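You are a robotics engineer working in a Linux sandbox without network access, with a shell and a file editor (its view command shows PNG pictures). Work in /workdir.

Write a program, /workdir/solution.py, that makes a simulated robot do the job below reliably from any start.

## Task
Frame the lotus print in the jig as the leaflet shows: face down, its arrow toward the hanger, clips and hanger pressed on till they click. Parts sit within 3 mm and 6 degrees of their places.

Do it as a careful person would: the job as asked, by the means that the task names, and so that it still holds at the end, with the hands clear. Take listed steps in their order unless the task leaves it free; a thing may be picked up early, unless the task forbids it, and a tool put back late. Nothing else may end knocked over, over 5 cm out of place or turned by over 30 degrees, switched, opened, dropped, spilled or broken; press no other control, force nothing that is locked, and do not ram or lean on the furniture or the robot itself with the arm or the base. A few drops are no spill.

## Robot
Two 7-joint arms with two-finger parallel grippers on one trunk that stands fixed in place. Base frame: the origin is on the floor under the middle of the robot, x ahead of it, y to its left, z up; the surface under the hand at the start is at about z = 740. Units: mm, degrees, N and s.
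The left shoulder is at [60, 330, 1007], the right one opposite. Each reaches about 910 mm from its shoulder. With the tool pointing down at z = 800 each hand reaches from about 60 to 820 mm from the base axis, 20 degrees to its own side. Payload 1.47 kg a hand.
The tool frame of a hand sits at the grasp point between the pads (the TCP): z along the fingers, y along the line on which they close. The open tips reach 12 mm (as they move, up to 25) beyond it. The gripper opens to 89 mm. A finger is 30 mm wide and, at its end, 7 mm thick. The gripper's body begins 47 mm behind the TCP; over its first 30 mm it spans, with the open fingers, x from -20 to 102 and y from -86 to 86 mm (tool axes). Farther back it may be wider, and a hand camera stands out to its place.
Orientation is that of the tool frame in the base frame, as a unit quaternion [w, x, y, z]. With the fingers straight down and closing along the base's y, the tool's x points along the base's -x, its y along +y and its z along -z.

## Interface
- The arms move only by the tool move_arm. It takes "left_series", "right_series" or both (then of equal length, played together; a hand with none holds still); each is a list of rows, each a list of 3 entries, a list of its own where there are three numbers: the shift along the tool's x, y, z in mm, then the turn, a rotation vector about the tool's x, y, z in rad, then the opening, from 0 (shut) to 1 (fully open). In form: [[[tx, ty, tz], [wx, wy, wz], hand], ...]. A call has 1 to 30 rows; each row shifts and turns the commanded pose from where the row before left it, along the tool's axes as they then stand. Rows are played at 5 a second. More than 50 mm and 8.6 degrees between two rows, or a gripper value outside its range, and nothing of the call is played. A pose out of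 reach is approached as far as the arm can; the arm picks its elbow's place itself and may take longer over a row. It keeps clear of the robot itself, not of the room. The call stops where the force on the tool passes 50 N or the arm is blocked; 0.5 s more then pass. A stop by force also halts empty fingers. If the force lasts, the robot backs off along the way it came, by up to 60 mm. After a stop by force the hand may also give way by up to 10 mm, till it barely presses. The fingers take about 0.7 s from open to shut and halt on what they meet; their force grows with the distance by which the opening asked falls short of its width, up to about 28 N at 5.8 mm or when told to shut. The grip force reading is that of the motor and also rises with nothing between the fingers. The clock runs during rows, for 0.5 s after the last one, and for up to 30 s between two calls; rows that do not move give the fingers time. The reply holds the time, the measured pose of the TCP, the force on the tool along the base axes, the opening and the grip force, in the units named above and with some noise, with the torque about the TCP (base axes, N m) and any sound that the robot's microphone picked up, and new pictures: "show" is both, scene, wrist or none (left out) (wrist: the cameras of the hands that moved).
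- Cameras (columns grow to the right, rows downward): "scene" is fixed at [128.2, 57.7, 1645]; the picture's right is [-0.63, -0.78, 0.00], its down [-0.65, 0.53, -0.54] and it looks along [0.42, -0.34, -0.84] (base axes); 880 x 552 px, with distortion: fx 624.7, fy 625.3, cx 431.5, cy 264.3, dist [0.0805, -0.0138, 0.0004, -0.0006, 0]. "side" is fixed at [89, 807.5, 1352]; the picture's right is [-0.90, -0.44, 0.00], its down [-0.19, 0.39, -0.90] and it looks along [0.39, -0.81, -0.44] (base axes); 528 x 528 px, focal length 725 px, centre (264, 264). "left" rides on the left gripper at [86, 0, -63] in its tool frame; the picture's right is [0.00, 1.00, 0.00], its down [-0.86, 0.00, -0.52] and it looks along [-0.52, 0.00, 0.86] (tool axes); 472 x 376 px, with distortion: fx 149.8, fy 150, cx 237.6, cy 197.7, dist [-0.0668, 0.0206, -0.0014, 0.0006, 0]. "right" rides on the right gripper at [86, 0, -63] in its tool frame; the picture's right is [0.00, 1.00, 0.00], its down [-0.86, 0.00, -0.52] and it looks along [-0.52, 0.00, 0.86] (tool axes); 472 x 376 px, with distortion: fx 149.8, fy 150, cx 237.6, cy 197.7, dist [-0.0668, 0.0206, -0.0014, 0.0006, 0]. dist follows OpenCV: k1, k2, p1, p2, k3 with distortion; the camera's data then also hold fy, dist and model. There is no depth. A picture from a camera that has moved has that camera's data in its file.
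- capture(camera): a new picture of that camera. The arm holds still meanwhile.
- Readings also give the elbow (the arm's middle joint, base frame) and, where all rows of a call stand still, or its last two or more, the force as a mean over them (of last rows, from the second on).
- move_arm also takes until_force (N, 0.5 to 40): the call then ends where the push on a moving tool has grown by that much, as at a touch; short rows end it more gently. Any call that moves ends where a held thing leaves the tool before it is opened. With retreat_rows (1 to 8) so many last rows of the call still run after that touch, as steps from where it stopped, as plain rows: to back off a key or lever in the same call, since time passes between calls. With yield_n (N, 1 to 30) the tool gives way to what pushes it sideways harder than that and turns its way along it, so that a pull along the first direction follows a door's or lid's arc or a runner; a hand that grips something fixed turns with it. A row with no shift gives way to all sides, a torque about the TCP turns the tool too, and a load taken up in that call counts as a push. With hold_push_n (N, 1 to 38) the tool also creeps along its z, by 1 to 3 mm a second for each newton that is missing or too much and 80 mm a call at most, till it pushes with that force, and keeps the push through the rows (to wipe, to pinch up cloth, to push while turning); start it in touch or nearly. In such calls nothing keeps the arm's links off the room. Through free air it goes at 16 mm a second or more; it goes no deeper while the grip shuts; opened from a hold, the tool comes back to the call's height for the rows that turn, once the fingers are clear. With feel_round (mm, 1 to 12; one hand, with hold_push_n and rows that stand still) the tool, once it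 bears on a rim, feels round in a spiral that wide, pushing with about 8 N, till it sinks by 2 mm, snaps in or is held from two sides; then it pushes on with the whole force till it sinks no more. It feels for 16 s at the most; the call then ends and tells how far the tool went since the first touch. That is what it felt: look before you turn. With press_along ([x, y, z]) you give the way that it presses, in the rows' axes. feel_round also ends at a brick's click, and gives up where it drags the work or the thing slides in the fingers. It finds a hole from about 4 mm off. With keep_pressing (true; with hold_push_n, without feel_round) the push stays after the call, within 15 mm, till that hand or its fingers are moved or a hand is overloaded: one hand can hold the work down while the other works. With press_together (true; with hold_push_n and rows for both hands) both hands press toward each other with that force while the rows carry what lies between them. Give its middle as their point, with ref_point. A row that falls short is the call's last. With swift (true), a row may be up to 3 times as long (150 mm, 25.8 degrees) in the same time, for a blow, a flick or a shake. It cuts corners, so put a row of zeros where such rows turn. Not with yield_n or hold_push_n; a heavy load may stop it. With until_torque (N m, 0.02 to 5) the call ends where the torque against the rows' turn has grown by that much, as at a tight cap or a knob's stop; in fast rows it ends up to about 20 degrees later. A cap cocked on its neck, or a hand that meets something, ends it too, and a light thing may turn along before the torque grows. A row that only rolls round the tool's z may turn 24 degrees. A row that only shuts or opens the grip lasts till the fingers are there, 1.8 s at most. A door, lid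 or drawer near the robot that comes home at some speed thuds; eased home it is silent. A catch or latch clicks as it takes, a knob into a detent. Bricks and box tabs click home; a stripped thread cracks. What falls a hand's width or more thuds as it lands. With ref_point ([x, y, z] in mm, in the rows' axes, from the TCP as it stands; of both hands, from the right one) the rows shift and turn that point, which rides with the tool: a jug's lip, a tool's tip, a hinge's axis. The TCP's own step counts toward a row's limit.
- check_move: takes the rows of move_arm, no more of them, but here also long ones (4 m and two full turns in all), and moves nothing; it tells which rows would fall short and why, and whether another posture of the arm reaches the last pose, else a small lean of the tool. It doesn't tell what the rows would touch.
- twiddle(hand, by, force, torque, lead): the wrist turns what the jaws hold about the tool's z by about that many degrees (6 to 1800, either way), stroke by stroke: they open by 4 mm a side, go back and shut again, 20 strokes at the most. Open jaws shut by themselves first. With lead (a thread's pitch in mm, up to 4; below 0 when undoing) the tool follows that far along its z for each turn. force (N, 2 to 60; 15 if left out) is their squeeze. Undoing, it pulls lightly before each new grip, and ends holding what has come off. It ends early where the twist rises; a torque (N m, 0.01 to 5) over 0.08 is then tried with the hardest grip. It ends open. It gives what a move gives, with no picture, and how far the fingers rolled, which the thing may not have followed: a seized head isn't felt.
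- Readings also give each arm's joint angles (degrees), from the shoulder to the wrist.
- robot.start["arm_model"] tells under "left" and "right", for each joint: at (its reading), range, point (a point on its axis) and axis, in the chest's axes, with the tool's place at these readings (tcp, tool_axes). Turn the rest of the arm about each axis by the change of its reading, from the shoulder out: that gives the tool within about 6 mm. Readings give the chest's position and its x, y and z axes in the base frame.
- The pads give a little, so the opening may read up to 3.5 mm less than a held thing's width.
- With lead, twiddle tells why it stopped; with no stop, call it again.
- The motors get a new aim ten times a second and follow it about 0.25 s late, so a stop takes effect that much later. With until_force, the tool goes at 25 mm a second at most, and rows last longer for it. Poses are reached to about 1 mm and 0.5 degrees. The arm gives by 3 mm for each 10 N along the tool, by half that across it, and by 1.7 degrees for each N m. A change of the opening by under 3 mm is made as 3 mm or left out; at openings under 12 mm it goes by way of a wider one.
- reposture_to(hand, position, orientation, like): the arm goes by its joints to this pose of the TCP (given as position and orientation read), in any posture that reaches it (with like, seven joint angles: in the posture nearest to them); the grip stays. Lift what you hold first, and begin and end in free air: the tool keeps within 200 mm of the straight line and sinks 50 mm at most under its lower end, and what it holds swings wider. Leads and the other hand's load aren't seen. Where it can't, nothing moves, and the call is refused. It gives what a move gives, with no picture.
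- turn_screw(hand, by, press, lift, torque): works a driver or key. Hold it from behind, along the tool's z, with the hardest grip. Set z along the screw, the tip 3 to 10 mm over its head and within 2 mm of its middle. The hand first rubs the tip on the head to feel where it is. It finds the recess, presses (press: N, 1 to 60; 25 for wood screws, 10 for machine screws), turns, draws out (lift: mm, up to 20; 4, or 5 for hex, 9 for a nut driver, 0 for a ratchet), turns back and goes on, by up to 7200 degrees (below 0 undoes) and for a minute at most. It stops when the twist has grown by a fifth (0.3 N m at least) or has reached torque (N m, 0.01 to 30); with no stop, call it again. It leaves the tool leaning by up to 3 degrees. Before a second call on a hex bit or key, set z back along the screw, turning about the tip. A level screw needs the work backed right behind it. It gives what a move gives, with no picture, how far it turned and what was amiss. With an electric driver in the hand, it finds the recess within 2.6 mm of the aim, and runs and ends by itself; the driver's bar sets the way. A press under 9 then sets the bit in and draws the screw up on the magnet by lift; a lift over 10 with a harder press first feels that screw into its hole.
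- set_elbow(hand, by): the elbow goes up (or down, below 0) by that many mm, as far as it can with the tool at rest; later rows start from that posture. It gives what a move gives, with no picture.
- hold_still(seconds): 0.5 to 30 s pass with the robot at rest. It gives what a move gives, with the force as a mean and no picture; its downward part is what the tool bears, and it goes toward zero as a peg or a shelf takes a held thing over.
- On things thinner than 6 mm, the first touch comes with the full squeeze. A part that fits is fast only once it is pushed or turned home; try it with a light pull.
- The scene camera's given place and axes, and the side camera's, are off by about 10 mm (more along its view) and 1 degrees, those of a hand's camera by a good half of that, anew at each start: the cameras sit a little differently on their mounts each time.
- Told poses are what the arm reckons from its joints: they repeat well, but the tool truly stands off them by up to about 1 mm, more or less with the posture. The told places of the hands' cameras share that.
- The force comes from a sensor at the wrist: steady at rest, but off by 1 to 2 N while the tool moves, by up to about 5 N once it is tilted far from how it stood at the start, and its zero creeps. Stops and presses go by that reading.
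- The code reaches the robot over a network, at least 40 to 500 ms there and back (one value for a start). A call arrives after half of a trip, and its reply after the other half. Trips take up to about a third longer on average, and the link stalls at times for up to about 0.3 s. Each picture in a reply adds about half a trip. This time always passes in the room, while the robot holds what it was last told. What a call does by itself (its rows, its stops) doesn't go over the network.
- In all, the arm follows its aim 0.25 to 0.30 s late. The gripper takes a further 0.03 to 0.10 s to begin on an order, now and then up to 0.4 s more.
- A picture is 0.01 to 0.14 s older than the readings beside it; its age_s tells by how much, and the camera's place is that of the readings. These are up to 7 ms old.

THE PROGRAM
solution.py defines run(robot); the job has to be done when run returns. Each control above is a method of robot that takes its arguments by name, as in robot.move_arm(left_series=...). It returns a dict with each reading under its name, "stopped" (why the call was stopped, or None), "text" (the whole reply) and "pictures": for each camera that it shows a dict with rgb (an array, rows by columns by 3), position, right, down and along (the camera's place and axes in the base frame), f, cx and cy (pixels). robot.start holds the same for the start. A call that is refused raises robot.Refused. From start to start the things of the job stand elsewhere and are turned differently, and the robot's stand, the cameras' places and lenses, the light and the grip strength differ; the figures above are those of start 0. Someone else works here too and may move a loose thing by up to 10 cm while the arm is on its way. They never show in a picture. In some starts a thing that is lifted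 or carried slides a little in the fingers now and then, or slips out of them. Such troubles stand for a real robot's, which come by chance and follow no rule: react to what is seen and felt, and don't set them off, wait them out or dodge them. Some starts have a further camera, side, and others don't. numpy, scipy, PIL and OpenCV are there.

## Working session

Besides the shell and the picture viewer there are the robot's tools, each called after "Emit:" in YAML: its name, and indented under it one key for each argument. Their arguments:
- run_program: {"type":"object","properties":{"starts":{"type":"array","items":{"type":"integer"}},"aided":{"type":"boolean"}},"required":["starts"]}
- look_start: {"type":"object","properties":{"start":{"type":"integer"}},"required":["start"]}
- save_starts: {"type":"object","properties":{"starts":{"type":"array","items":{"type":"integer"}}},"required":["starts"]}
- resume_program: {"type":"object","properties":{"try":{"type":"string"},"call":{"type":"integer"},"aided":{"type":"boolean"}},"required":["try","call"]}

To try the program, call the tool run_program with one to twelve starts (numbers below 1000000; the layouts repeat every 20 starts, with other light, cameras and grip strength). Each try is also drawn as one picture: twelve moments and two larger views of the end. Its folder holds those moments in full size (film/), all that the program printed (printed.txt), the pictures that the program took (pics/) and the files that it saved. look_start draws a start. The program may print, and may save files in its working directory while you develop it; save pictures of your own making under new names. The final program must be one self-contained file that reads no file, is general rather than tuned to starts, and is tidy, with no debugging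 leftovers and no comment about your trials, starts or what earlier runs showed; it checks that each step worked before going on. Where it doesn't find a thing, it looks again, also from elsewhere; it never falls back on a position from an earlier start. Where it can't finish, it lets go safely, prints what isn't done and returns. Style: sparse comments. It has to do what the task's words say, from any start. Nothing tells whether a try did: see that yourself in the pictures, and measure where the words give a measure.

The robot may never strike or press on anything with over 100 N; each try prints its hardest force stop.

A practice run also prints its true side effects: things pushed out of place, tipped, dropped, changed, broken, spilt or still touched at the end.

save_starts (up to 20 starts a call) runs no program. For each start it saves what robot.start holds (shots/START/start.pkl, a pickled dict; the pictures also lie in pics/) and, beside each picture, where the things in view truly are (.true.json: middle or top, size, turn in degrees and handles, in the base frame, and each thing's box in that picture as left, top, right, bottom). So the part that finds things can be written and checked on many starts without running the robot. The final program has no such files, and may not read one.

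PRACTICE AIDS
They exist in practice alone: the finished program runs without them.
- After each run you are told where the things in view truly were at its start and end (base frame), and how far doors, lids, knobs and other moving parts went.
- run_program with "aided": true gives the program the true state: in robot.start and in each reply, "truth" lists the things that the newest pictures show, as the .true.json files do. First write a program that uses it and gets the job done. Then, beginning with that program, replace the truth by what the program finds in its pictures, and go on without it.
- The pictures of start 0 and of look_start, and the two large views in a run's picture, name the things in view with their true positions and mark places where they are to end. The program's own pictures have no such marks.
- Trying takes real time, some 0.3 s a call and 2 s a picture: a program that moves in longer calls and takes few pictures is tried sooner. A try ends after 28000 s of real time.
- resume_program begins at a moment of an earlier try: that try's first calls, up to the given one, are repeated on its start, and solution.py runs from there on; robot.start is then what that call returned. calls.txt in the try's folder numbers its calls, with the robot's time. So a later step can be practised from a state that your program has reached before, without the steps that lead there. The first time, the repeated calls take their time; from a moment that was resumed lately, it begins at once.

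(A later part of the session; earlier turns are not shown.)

Emit:
run_program:
  starts: [41,42,45,48,49,51,52,55,56,57]
  aided: true

```text
start 41: the program ran to its end; ended at 200 s after 80 calls; force stops 0; side effects: none; picture: runs/019_start41/film.png
truly, at the start (base frame, mm): green framing jig middle [508.0, -290.0, 750.0], turned -90.0 degrees; long frame bar middle [506.0, 93.0, 756.0], turned -3.0 degrees; pinned short frame bar middle [502.0, 27.0, 756.0], turned -3.0 degrees; long frame bar middle [498.0, -39.0, 756.0], turned -3.0 degrees; plain short frame bar middle [495.0, -105.0, 754.0], turned -3.0 degrees; clear pane middle [568.0, -597.0, 812.0], turned 90.0 degrees; cream window mount middle [568.0, -477.0, 811.0], turned 90.0 degrees; lotus print middle [568.0, -657.0, 811.0], turned 90.0 degrees; brown backing board middle [568.0, -535.0, 811.0], turned 174.0 degrees; red dovetail key middle [434.0, -566.0, 754.0], turned 43.0 degrees; red dovetail key middle [373.0, -559.0, 754.0], turned 0.0 degrees; red dovetail key middle [334.0, -534.0, 746.0], turned -109.0 degrees; black frame clip middle [395.0, -431.0, 747.0], turned -90.0 degrees; black frame clip middle [438.0, -475.0, 755.0], turned 126.0 degrees; black frame clip middle [342.0, -647.0, 747.0], turned -172.0 degrees; black frame clip middle [428.0, -606.0, 755.0], turned -90.0 degrees
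truly, at the end (base frame, mm): green framing jig middle [508.0, -290.0, 750.0], turned -90.0 degrees; long frame bar middle [509.0, -213.0, 762.0], turned 180.0 degrees; pinned short frame bar middle [610.0, -291.0, 762.0], turned 90.0 degrees; long frame bar middle [509.0, -367.0, 762.0], turned 0.0 degrees; plain short frame bar middle [408.0, -290.0, 760.0], turned -90.0 degrees; clear pane middle [568.0, -597.0, 812.0], turned 90.0 degrees; cream window mount middle [568.0, -477.0, 811.0], turned 90.0 degrees; lotus print middle [568.0, -657.0, 811.0], turned 90.0 degrees; brown backing board middle [568.0, -535.0, 811.0], turned 174.0 degrees; red dovetail key middle [434.0, -566.0, 754.0], turned 43.0 degrees; red dovetail key middle [373.0, -559.0, 754.0], turned 0.0 degrees; red dovetail key middle [334.0, -534.0, 746.0], turned -109.0 degrees; black frame clip middle [395.0, -431.0, 747.0], turned -90.0 degrees; black frame clip middle [438.0, -475.0, 755.0], turned 126.0 degrees; black frame clip middle [342.0, -647.0, 747.0], turned -172.0 degrees; black frame clip middle [428.0, -606.0, 755.0], turned -90.0 degrees
right bar the long bar is not where it was
left bar the long bar was dropped
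near bar the plain short bar was dropped
far bar the pinned short bar was dropped
The print is framed.

start 42: the program ran to its end; ended at 284 s after 109 calls; force stops 2, the hardest at 50 N; side effects: none; picture: runs/019_start42/film.png
truly, at the start (base frame, mm): green framing jig middle [608.0, -290.0, 750.0], turned -90.0 degrees; long frame bar middle [664.0, 97.0, 756.0], turned -9.0 degrees; pinned short frame bar middle [639.0, 31.0, 756.0], turned 172.0 degrees; long frame bar middle [643.0, -34.0, 756.0], turned -9.0 degrees; plain short frame bar middle [633.0, -99.0, 754.0], turned -9.0 degrees; clear pane middle [668.0, -596.0, 812.0], turned 90.0 degrees; cream window mount middle [668.0, -476.0, 811.0], turned 90.0 degrees; lotus print middle [668.0, -656.0, 811.0], turned 90.0 degrees; brown backing board middle [668.0, -535.0, 811.0], turned 176.0 degrees; red dovetail key middle [538.0, -612.0, 754.0], turned -108.0 degrees; red dovetail key middle [489.0, -607.0, 754.0], turned -28.0 degrees; red dovetail key middle [451.0, -516.0, 754.0], turned -161.0 degrees; red dovetail key middle [512.0, -472.0, 754.0], turned -91.0 degrees; black frame clip middle [552.0, -445.0, 755.0], turned 67.0 degrees; black frame clip middle [529.0, -512.0, 755.0], turned -90.0 degrees; black frame clip middle [441.0, -649.0, 747.0], turned -172.0 degrees
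truly, at the end (base frame, mm): green framing jig middle [612.0, -290.0, 750.0], turned -90.0 degrees; long frame bar middle [613.0, -214.0, 762.0], turned 180.0 degrees; pinned short frame bar middle [639.0, 31.0, 756.0], turned 172.0 degrees; long frame bar middle [613.0, -366.0, 762.0], turned 1.0 degrees; plain short frame bar middle [512.0, -290.0, 760.0], turned -90.0 degrees; clear pane middle [668.0, -596.0, 812.0], turned 90.0 degrees; cream window mount middle [668.0, -476.0, 811.0], turned 90.0 degrees; lotus print middle [668.0, -656.0, 811.0], turned 90.0 degrees; brown backing board middle [668.0, -535.0, 811.0], turned 176.0 degrees; red dovetail key middle [538.0, -612.0, 754.0], turned -108.0 degrees; red dovetail key middle [489.0, -607.0, 754.0], turned -28.0 degrees; red dovetail key middle [451.0, -516.0, 754.0], turned -161.0 degrees; red dovetail key middle [512.0, -472.0, 754.0], turned -91.0 degrees; black frame clip middle [552.0, -445.0, 755.0], turned 67.0 degrees; black frame clip middle [529.0, -512.0, 755.0], turned -90.0 degrees; black frame clip middle [441.0, -649.0, 747.0], turned -172.0 degrees
left bar the long bar was dropped
near bar the plain short bar was dropped
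near bar the plain short bar was missed by the fingers
near bar the plain short bar was missed by the fingers
near bar the plain short bar was missed by the fingers
near bar the plain short bar is not where it was
near bar the plain short bar was missed by the fingers
near bar a bar is not to be found
near bar the plain short bar is not where it was
near bar the plain short bar was missed by the fingers
near bar the plain short bar is not where it was
Not done: near bar; far bar

start 45: the program ran to its end; ended at 326 s after 151 calls; force stops 0; side effects: none; picture: runs/019_start45/film.png
truly, at the start (base frame, mm): green framing jig middle [558.0, -240.0, 750.0], turned -90.0 degrees; long frame bar middle [544.0, 127.0, 756.0], turned -4.0 degrees; pinned short frame bar middle [539.0, 61.0, 756.0], turned -4.0 degrees; long frame bar middle [534.0, -5.0, 756.0], turned -4.0 degrees; plain short frame bar middle [529.0, -71.0, 754.0], turned -4.0 degrees; clear pane middle [618.0, -546.0, 812.0], turned 90.0 degrees; cream window mount middle [618.0, -427.0, 811.0], turned 90.0 degrees; lotus print middle [618.0, -606.0, 811.0], turned 90.0 degrees; brown backing board middle [618.0, -485.0, 811.0], turned 178.0 degrees; red dovetail key middle [426.0, -391.0, 754.0], turned -179.0 degrees; red dovetail key middle [522.0, -577.0, 754.0], turned -133.0 degrees; red dovetail key middle [378.0, -468.0, 746.0], turned -78.0 degrees; red dovetail key middle [572.0, -396.0, 754.0], turned 128.0 degrees; black frame clip middle [465.0, -438.0, 755.0], turned -80.0 degrees; black frame clip middle [505.0, -467.0, 755.0], turned 167.0 degrees; black frame clip middle [372.0, -558.0, 746.0], turned 112.0 degrees
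truly, at the end (base frame, mm): green framing jig middle [558.0, -240.0, 750.0], turned -90.0 degrees; long frame bar middle [558.0, -164.0, 762.0], turned -180.0 degrees; pinned short frame bar middle [659.0, -240.0, 762.0], turned 90.0 degrees; long frame bar middle [559.0, -316.0, 762.0], turned 0.0 degrees; plain short frame bar middle [458.0, -240.0, 760.0], turned -90.0 degrees; clear pane middle [618.0, -546.0, 812.0], turned 90.0 degrees; cream window mount middle [618.0, -427.0, 811.0], turned 90.0 degrees; lotus print middle [618.0, -606.0, 811.0], turned 90.0 degrees; brown backing board middle [618.0, -485.0, 811.0], turned 178.0 degrees; red dovetail key middle [426.0, -391.0, 754.0], turned -179.0 degrees; red dovetail key middle [522.0, -577.0, 754.0], turned -133.0 degrees; red dovetail key middle [378.0, -468.0, 746.0], turned -78.0 degrees; red dovetail key middle [572.0, -396.0, 754.0], turned 128.0 degrees; black frame clip middle [465.0, -438.0, 755.0], turned -80.0 degrees; black frame clip middle [505.0, -467.0, 755.0], turned 167.0 degrees; black frame clip middle [372.0, -558.0, 746.0], turned 112.0 degrees
left bar the long bar was dropped
left bar the long bar does not go down into the jig
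left bar the long bar does not go down into the jig
left bar the long bar does not go down into the jig
left bar the long bar does not go down into the jig
near bar the plain short bar was dropped
near bar the plain short bar was dropped
The print is framed.

start 48: the program ran to its end; ended at 256 s after 96 calls; force stops 0; side effects: none; picture: runs/019_start48/film.png
truly, at the start (base frame, mm): green framing jig middle [504.0, -335.0, 750.0], turned 83.0 degrees; long frame bar middle [525.0, 46.0, 756.0], turned 4.0 degrees; pinned short frame bar middle [529.0, -20.0, 756.0], turned 4.0 degrees; long frame bar middle [533.0, -86.0, 756.0], turned 4.0 degrees; plain short frame bar middle [538.0, -152.0, 754.0], turned 4.0 degrees; clear pane middle [618.0, -647.0, 812.0], turned 90.0 degrees; cream window mount middle [618.0, -527.0, 811.0], turned 90.0 degrees; lotus print middle [618.0, -707.0, 811.0], turned 90.0 degrees; brown backing board middle [618.0, -585.0, 811.0], turned 177.0 degrees; red dovetail key middle [483.0, -589.0, 754.0], turned -34.0 degrees; red dovetail key middle [533.0, -613.0, 754.0], turned 51.0 degrees; red dovetail key middle [451.0, -629.0, 754.0], turned 178.0 degrees; red dovetail key middle [389.0, -634.0, 750.0], turned 34.0 degrees; black frame clip middle [468.0, -498.0, 755.0], turned 138.0 degrees; black frame clip middle [493.0, -552.0, 755.0], turned 115.0 degrees; black frame clip middle [404.0, -571.0, 755.0], turned 11.0 degrees
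truly, at the end (base frame, mm): green framing jig middle [504.0, -335.0, 750.0], turned 83.0 degrees; long frame bar middle [514.0, -260.0, 762.0], turned 173.0 degrees; pinned short frame bar middle [604.0, -348.0, 762.0], turned 83.0 degrees; long frame bar middle [495.0, -411.0, 762.0], turned -7.0 degrees; plain short frame bar middle [404.0, -323.0, 760.0], turned -97.0 degrees; clear pane middle [618.0, -647.0, 812.0], turned 90.0 degrees; cream window mount middle [618.0, -527.0, 811.0], turned 90.0 degrees; lotus print middle [618.0, -707.0, 811.0], turned 90.0 degrees; brown backing board middle [618.0, -585.0, 811.0], turned 177.0 degrees; red dovetail key middle [483.0, -589.0, 754.0], turned -34.0 degrees; red dovetail key middle [533.0, -613.0, 754.0], turned 51.0 degrees; red dovetail key middle [451.0, -629.0, 754.0], turned 178.0 degrees; red dovetail key middle [389.0, -634.0, 750.0], turned 34.0 degrees; black frame clip middle [468.0, -498.0, 755.0], turned 138.0 degrees; black frame clip middle [493.0, -552.0, 755.0], turned 115.0 degrees; black frame clip middle [404.0, -571.0, 755.0], turned 11.0 degrees
right bar the long bar was dropped
right bar the long bar was dropped
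right bar the long bar slipped out of the fingers
left bar the long bar was dropped
left bar the long bar was dropped
near bar the plain short bar is not where it was
The print is framed.

start 49: the program ran to its end; ended at 226 s after 89 calls; force stops 0; side effects: none; picture: runs/019_start49/film.png
truly, at the start (base frame, mm): green framing jig middle [458.0, -290.0, 750.0], turned -90.0 degrees; long frame bar middle [471.0, 78.0, 756.0], turned 5.0 degrees; pinned short frame bar middle [458.0, 1.0, 756.0], turned 6.0 degrees; long frame bar middle [483.0, -53.0, 756.0], turned 5.0 degrees; plain short frame bar middle [489.0, -119.0, 754.0], turned 5.0 degrees; clear pane middle [508.0, -617.0, 812.0], turned 87.0 degrees; cream window mount middle [515.0, -497.0, 811.0], turned 87.0 degrees; lotus print middle [505.0, -677.0, 811.0], turned 87.0 degrees; brown backing board middle [512.0, -556.0, 811.0], turned 172.0 degrees; red dovetail key middle [415.0, -515.0, 754.0], turned -67.0 degrees; red dovetail key middle [393.0, -612.0, 754.0], turned -104.0 degrees; red dovetail key middle [316.0, -569.0, 754.0], turned -3.0 degrees; red dovetail key middle [451.0, -435.0, 746.0], turned 173.0 degrees; black frame clip middle [376.0, -478.0, 755.0], turned -93.0 degrees; black frame clip middle [374.0, -525.0, 755.0], turned -93.0 degrees; black frame clip middle [310.0, -603.0, 755.0], turned -99.0 degrees
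truly, at the end (base frame, mm): green framing jig middle [458.0, -290.0, 750.0], turned -90.0 degrees; long frame bar middle [458.0, -214.0, 762.0], turned -180.0 degrees; pinned short frame bar middle [559.0, -289.0, 762.0], turned 90.0 degrees; long frame bar middle [459.0, -366.0, 762.0], turned 0.0 degrees; plain short frame bar middle [357.0, -290.0, 760.0], turned -90.0 degrees; clear pane middle [508.0, -617.0, 812.0], turned 87.0 degrees; cream window mount middle [515.0, -497.0, 811.0], turned 87.0 degrees; lotus print middle [505.0, -677.0, 811.0], turned 87.0 degrees; brown backing board middle [512.0, -556.0, 811.0], turned 172.0 degrees; red dovetail key middle [415.0, -515.0, 754.0], turned -67.0 degrees; red dovetail key middle [393.0, -612.0, 754.0], turned -104.0 degrees; red dovetail key middle [316.0, -569.0, 754.0], turned -3.0 degrees; red dovetail key middle [451.0, -435.0, 746.0], turned 173.0 degrees; black frame clip middle [376.0, -478.0, 755.0], turned -93.0 degrees; black frame clip middle [374.0, -525.0, 755.0], turned -93.0 degrees; black frame clip middle [310.0, -603.0, 755.0], turned -99.0 degrees
right bar the long bar was dropped
right bar the long bar was dropped
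left bar the long bar was dropped
near bar the plain short bar was dropped
near bar the plain short bar was dropped
The print is framed.

start 51: the program ran to its end; ended at 374 s after 191 calls; force stops 0; side effects: none; picture: runs/019_start51/film.png
truly, at the start (base frame, mm): green framing jig middle [558.0, -190.0, 750.0], turned -90.0 degrees; long frame bar middle [575.0, 194.0, 756.0], turned 11.0 degrees; pinned short frame bar middle [588.0, 130.0, 756.0], turned 11.0 degrees; long frame bar middle [601.0, 65.0, 756.0], turned 11.0 degrees; plain short frame bar middle [579.0, -15.0, 754.0], turned -167.0 degrees; clear pane middle [618.0, -496.0, 812.0], turned 90.0 degrees; cream window mount middle [618.0, -377.0, 811.0], turned 90.0 degrees; lotus print middle [618.0, -556.0, 811.0], turned 90.0 degrees; brown backing board middle [618.0, -435.0, 811.0], turned 177.0 degrees; red dovetail key middle [384.0, -482.0, 749.0], turned -14.0 degrees; red dovetail key middle [400.0, -529.0, 754.0], turned -109.0 degrees; red dovetail key middle [498.0, -476.0, 754.0], turned -135.0 degrees; red dovetail key middle [495.0, -524.0, 754.0], turned -106.0 degrees; black frame clip middle [420.0, -437.0, 755.0], turned 157.0 degrees; black frame clip middle [626.0, -342.0, 755.0], turned -58.0 degrees; black frame clip middle [555.0, -342.0, 755.0], turned -32.0 degrees
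truly, at the end (base frame, mm): green framing jig middle [490.0, -177.0, 750.0], turned -90.0 degrees; long frame bar middle [491.0, -101.0, 762.0], turned -180.0 degrees; pinned short frame bar middle [578.0, 29.0, 756.0], turned 90.0 degrees; long frame bar middle [491.0, -253.0, 762.0], turned 0.0 degrees; plain short frame bar middle [388.0, -176.0, 760.0], turned -90.0 degrees; clear pane middle [618.0, -496.0, 812.0], turned 90.0 degrees; cream window mount middle [618.0, -377.0, 811.0], turned 90.0 degrees; lotus print middle [618.0, -556.0, 811.0], turned 90.0 degrees; brown backing board middle [618.0, -435.0, 811.0], turned 177.0 degrees; red dovetail key middle [384.0, -482.0, 749.0], turned -14.0 degrees; red dovetail key middle [400.0, -529.0, 754.0], turned -109.0 degrees; red dovetail key middle [498.0, -476.0, 754.0], turned -135.0 degrees; red dovetail key middle [495.0, -524.0, 754.0], turned -106.0 degrees; black frame clip middle [420.0, -437.0, 755.0], turned 157.0 degrees; black frame clip middle [626.0, -342.0, 755.0], turned -58.0 degrees; black frame clip middle [555.0, -342.0, 755.0], turned -32.0 degrees
right bar the long bar was dropped
right bar the long bar was dropped
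near bar the plain short bar does not go down into the jig
far bar the pinned short bar was dropped
far bar the pinned short bar was dropped
far bar the pinned short bar was missed by the fingers
far bar the pinned short bar was missed by the fingers
far bar the pinned short bar was missed by the fingers
far bar the pinned short bar is not where it was
far bar the pinned short bar was missed by the fingers
far bar the pinned short bar does not go down into the jig
far bar the pinned short bar does not go down into the jig
far bar the pinned short bar does not go down into the jig
Not done: far bar

start 52: the program ran to its end; ended at 247 s after 101 calls; force stops 0; side effects: none; picture: runs/019_start52/film.png
truly, at the start (base frame, mm): green framing jig middle [508.0, -240.0, 750.0], turned -90.0 degrees; long frame bar middle [518.0, 140.0, 756.0], turned -9.0 degrees; pinned short frame bar middle [507.0, 75.0, 756.0], turned -9.0 degrees; long frame bar middle [544.0, -13.0, 756.0], turned -8.0 degrees; plain short frame bar middle [493.0, -66.0, 754.0], turned 167.0 degrees; clear pane middle [551.0, -545.0, 812.0], turned 89.0 degrees; cream window mount middle [553.0, -425.0, 811.0], turned 89.0 degrees; lotus print middle [551.0, -605.0, 811.0], turned 89.0 degrees; brown backing board middle [552.0, -483.0, 811.0], turned 177.0 degrees; red dovetail key middle [534.0, -377.0, 746.0], turned -16.0 degrees; red dovetail key middle [443.0, -454.0, 754.0], turned -147.0 degrees; red dovetail key middle [503.0, -508.0, 754.0], turned -164.0 degrees; red dovetail key middle [377.0, -423.0, 754.0], turned 156.0 degrees; black frame clip middle [362.0, -505.0, 755.0], turned -152.0 degrees; black frame clip middle [402.0, -363.0, 746.0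], turned 21.0 degrees; black frame clip middle [422.0, -532.0, 755.0], turned -57.0 degrees
truly, at the end (base frame, mm): green framing jig middle [508.0, -240.0, 750.0], turned -90.0 degrees; long frame bar middle [508.0, -164.0, 762.0], turned -180.0 degrees; pinned short frame bar middle [609.0, -240.0, 762.0], turned 90.0 degrees; long frame bar middle [509.0, -316.0, 762.0], turned 0.0 degrees; plain short frame bar middle [407.0, -240.0, 760.0], turned -90.0 degrees; clear pane middle [551.0, -545.0, 812.0], turned 89.0 degrees; cream window mount middle [553.0, -425.0, 811.0], turned 89.0 degrees; lotus print middle [551.0, -605.0, 811.0], turned 89.0 degrees; brown backing board middle [552.0, -483.0, 811.0], turned 177.0 degrees; red dovetail key middle [534.0, -377.0, 746.0], turned -16.0 degrees; red dovetail key middle [443.0, -454.0, 754.0], turned -147.0 degrees; red dovetail key middle [503.0, -508.0, 754.0], turned -164.0 degrees; red dovetail key middle [377.0, -423.0, 754.0], turned 156.0 degrees; black frame clip middle [362.0, -505.0, 755.0], turned -152.0 degrees; black frame clip middle [402.0, -363.0, 746.0], turned 21.0 degrees; black frame clip middle [422.0, -532.0, 755.0], turned -57.0 degrees
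right bar the long bar was dropped
left bar the long bar was dropped
left bar the long bar was dropped
near bar the plain short bar was dropped
near bar the plain short bar was dropped
far bar the pinned short bar was dropped
The print is framed.

start 55: the program ran to its end; ended at 367 s after 132 calls; force stops 0; side effects: none; picture: runs/019_start55/film.png
truly, at the start (base frame, mm): green framing jig middle [508.0, -190.0, 750.0], turned -90.0 degrees; long frame bar middle [465.0, 187.0, 756.0], turned -2.0 degrees; pinned short frame bar middle [541.0, 118.0, 756.0], turned -2.0 degrees; long frame bar middle [539.0, 52.0, 756.0], turned -2.0 degrees; plain short frame bar middle [537.0, -14.0, 754.0], turned -2.0 degrees; clear pane middle [568.0, -497.0, 812.0], turned 90.0 degrees; cream window mount middle [568.0, -377.0, 811.0], turned 90.0 degrees; lotus print middle [568.0, -557.0, 811.0], turned 90.0 degrees; brown backing board middle [568.0, -435.0, 811.0], turned -179.0 degrees; red dovetail key middle [373.0, -348.0, 754.0], turned 46.0 degrees; red dovetail key middle [341.0, -403.0, 750.0], turned -36.0 degrees; red dovetail key middle [571.0, -403.0, 754.0], turned -95.0 degrees; red dovetail key middle [430.0, -467.0, 754.0], turned -150.0 degrees; black frame clip middle [562.0, -340.0, 755.0], turned 3.0 degrees; black frame clip middle [481.0, -337.0, 755.0], turned 64.0 degrees; black frame clip middle [438.0, -411.0, 755.0], turned 160.0 degrees
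truly, at the end (base frame, mm): green framing jig middle [508.0, -190.0, 750.0], turned -90.0 degrees; long frame bar middle [508.0, -266.0, 762.0], turned 0.0 degrees; pinned short frame bar middle [542.0, 135.0, 756.0], turned 0.0 degrees; long frame bar middle [578.0, -50.0, 750.0], turned -2.0 degrees; plain short frame bar middle [541.0, -3.0, 754.0], turned -1.0 degrees; clear pane middle [568.0, -497.0, 812.0], turned 90.0 degrees; cream window mount middle [568.0, -377.0, 811.0], turned 90.0 degrees; lotus print middle [568.0, -557.0, 811.0], turned 90.0 degrees; brown backing board middle [568.0, -435.0, 811.0], turned -179.0 degrees; red dovetail key middle [373.0, -348.0, 754.0], turned 46.0 degrees; red dovetail key middle [341.0, -403.0, 750.0], turned -36.0 degrees; red dovetail key middle [430.0, -467.0, 754.0], turned -150.0 degrees; black frame clip middle [562.0, -340.0, 755.0], turned 3.0 degrees; black frame clip middle [481.0, -337.0, 755.0], turned 64.0 degrees; black frame clip middle [438.0, -411.0, 755.0], turned 160.0 degrees; black frame clip middle [350.0, -464.0, 755.0], turned 71.0 degrees
right bar the long bar was dropped
right bar the long bar is not where it was
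right bar the long bar was dropped
left bar the long bar lies where it cannot be gripped
left bar the long bar lies where it cannot be gripped
left bar the long bar lies where it cannot be gripped
left bar the long bar was missed by the fingers
left bar the long bar was missed by the fingers
left bar the long bar was missed by the fingers
left bar the long bar was missed by the fingers
left bar the long bar was missed by the fingers
left bar the long bar was missed by the fingers
left bar the long bar was missed by the fingers
Not done: left bar; near bar; far bar

start 56: the program ran to its end; ended at 272 s after 117 calls; force stops 0; side effects: none; picture: runs/019_start56/film.png
truly, at the start (base frame, mm): green framing jig middle [608.0, -240.0, 750.0], turned -90.0 degrees; long frame bar middle [607.0, 146.0, 756.0], turned -1.0 degrees; pinned short frame bar middle [605.0, 80.0, 756.0], turned -1.0 degrees; long frame bar middle [604.0, 14.0, 756.0], turned -1.0 degrees; plain short frame bar middle [603.0, -52.0, 754.0], turned -1.0 degrees; clear pane middle [668.0, -546.0, 812.0], turned 90.0 degrees; cream window mount middle [668.0, -426.0, 811.0], turned 90.0 degrees; lotus print middle [668.0, -606.0, 811.0], turned 90.0 degrees; brown backing board middle [668.0, -485.0, 811.0], turned 174.0 degrees; red dovetail key middle [602.0, -450.0, 754.0], turned 36.0 degrees; red dovetail key middle [434.0, -585.0, 749.0], turned -11.0 degrees; red dovetail key middle [474.0, -463.0, 754.0], turned 90.0 degrees; red dovetail key middle [608.0, -374.0, 746.0], turned -180.0 degrees; black frame clip middle [591.0, -573.0, 755.0], turned -104.0 degrees; black frame clip middle [421.0, -474.0, 746.0], turned 66.0 degrees; black frame clip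 middle [662.0, -372.0, 746.0], turned -4.0 degrees
truly, at the end (base frame, mm): green framing jig middle [611.0, -239.0, 750.0], turned -90.0 degrees; long frame bar middle [612.0, -163.0, 762.0], turned 180.0 degrees; pinned short frame bar middle [605.0, 80.0, 756.0], turned -1.0 degrees; long frame bar middle [612.0, -316.0, 762.0], turned 0.0 degrees; plain short frame bar middle [511.0, -240.0, 760.0], turned -90.0 degrees; clear pane middle [668.0, -546.0, 812.0], turned 90.0 degrees; cream window mount middle [668.0, -426.0, 811.0], turned 90.0 degrees; lotus print middle [668.0, -606.0, 811.0], turned 90.0 degrees; brown backing board middle [668.0, -485.0, 811.0], turned 174.0 degrees; red dovetail key middle [434.0, -585.0, 749.0], turned -11.0 degrees; red dovetail key middle [474.0, -463.0, 754.0], turned 90.0 degrees; red dovetail key middle [608.0, -374.0, 746.0], turned -180.0 degrees; black frame clip middle [591.0, -573.0, 755.0], turned -104.0 degrees; black frame clip middle [421.0, -474.0, 746.0], turned 66.0 degrees; black frame clip middle [662.0, -372.0, 746.0], turned -4.0 degrees; black frame clip middle [529.0, -556.0, 755.0], turned -90.0 degrees
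right bar the long bar was dropped
right bar the long bar was dropped
left bar the long bar was dropped
near bar the plain short bar slipped out of the fingers
near bar the plain short bar was dropped
near bar the plain short bar was dropped
near bar the plain short bar was missed by the fingers
near bar the plain short bar is not where it was
near bar the plain short bar is not where it was
near bar the plain short bar was missed by the fingers
near bar the plain short bar was missed by the fingers
near bar the plain short bar was missed by the fingers
near bar the plain short bar was missed by the fingers
Not done: near bar; far bar

start 57: the program ran to its end; ended at 276 s after 137 calls; force stops 0; side effects: none; picture: runs/019_start57/film.png
truly, at the start (base frame, mm): green framing jig middle [608.0, -190.0, 750.0], turned -90.0 degrees; long frame bar middle [622.0, 182.0, 756.0], turned 6.0 degrees; pinned short frame bar middle [626.0, 128.0, 756.0], turned 5.0 degrees; long frame bar middle [636.0, 51.0, 756.0], turned 6.0 degrees; plain short frame bar middle [605.0, -11.0, 754.0], turned 11.0 degrees; clear pane middle [673.0, -505.0, 812.0], turned 88.0 degrees; cream window mount middle [677.0, -385.0, 811.0], turned 88.0 degrees; lotus print middle [671.0, -565.0, 811.0], turned 88.0 degrees; brown backing board middle [675.0, -444.0, 811.0], turned 174.0 degrees; red dovetail key middle [553.0, -436.0, 754.0], turned 136.0 degrees; red dovetail key middle [533.0, -400.0, 754.0], turned -6.0 degrees; red dovetail key middle [590.0, -355.0, 754.0], turned 162.0 degrees; red dovetail key middle [600.0, -527.0, 754.0], turned 68.0 degrees; black frame clip middle [532.0, -526.0, 755.0], turned 142.0 degrees; black frame clip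 middle [630.0, -342.0, 755.0], turned 1.0 degrees; black frame clip middle [456.0, -542.0, 755.0], turned 88.0 degrees
truly, at the end (base frame, mm): green framing jig middle [608.0, -188.0, 750.0], turned -90.0 degrees; long frame bar middle [607.0, -112.0, 762.0], turned -180.0 degrees; pinned short frame bar middle [708.0, -187.0, 762.0], turned 90.0 degrees; long frame bar middle [608.0, -264.0, 762.0], turned 0.0 degrees; plain short frame bar middle [507.0, -189.0, 760.0], turned -90.0 degrees; clear pane middle [673.0, -505.0, 812.0], turned 88.0 degrees; cream window mount middle [677.0, -385.0, 811.0], turned 88.0 degrees; lotus print middle [671.0, -565.0, 811.0], turned 88.0 degrees; brown backing board middle [675.0, -444.0, 811.0], turned 174.0 degrees; red dovetail key middle [553.0, -436.0, 754.0], turned 136.0 degrees; red dovetail key middle [533.0, -400.0, 754.0], turned -6.0 degrees; red dovetail key middle [590.0, -355.0, 754.0], turned 162.0 degrees; red dovetail key middle [600.0, -527.0, 754.0], turned 68.0 degrees; black frame clip middle [532.0, -526.0, 755.0], turned 142.0 degrees; black frame clip middle [630.0, -342.0, 755.0], turned 1.0 degrees; black frame clip middle [456.0, -542.0, 755.0], turned 88.0 degrees
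left bar the long bar does not go down into the jig
left bar the long bar does not go down into the jig
left bar the long bar does not go down into the jig
left bar the long bar slipped out of the fingers
far bar the pinned short bar was dropped
far bar the pinned short bar was dropped
The print is framed.
```

```bash
cd /workdir && ls && wc -l src/*.py && cat dev/lg.sh && cat dev/bdrop.py
```

```text
build.py
dev
pics
runs
shots
solution.py
src
src_ctx5
src_ctx6
start0
v
   227 src/p1_shapes.py
   227 src/p2_vision.py
   286 src/p3_arm.py
   428 src/p4_find.py
   168 src/p5_grasp.py
   295 src/p6_job.py
   670 src/p7_steps.py
  2301 total
#!/bin/bash
# usage: lg.sh run start [n] [exclude]
grep -v "\] part \|\] bar [0-9]\|~~~\|^    \|^ *^" /workdir/runs/$1_start$2/log.txt | grep -v "${4:-zzzz}" | sed 's/  */ /g; s/File "solution.py", //' | tail -${3:-30} | cut -c1-${W:-190}
BD={}
_play5=Arm.play
def _play6(self,poses,settle=0,look=False,**o):
    poses=list(poses); h=self.held
    if h and 'bar' in h.kind and look and len(poses)>5 and BD['rng'].random()<0.62 and BD.get(BD['name'],0)<2:
        BD[BD['name']]=BD.get(BD['name'],0)+1
        k=int(BD['rng'].integers(1,min(len(poses)-1,26)))
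        rows=rows_for(self.pose,poses[:k+2]+poses[:k+2][-1:]*2,0.0)
        for r in rows[k:]: r[2]=(h.grip+7)/WIDE
        self.held=None; self.call('move_arm',right_series=rows[:30]); self.asked=h.grip+7
        h.T=self.pose@h.in_hand; log('DROPPED',h.kind,k,len(poses),P(h.T))
        raise Lost(h,'was dropped')
    return _play5(self,poses,settle,look,**o)
Arm.play=_play6
_ffb=Bench.find_fallen_bar
def _ffb2(self,bar):
    try: _ffb(self,bar)
    finally:
        m=apply(bar.T,(0,17,9))
        if D.truth: log('TRUTH',min(truth('bar'),key=lambda t:apart(t[1],m)),'mine',m.round(),round(yaw_of(bar.T)),round(tilt_of(bar.T)))
Bench.find_fallen_bar=_ffb2
def _asm(self):
    for name in BAR_SEATS:
        BD['name']=name; ckpt(self,name)
        if not (self.attempt(self.seat_bar,name) or self.attempt(self.seat_bar,name)): return
Job.assemble=_asm
_run5=run
def run(robot):
    BD['rng']=np.random.default_rng(int(robot.start['pictures']['right']['rgb'].sum()))
    Job.find_parts=lambda s:0; Job.undone=lambda s:[n for n in BAR_SEATS if n not in s.seated]
    _run5(robot)
```

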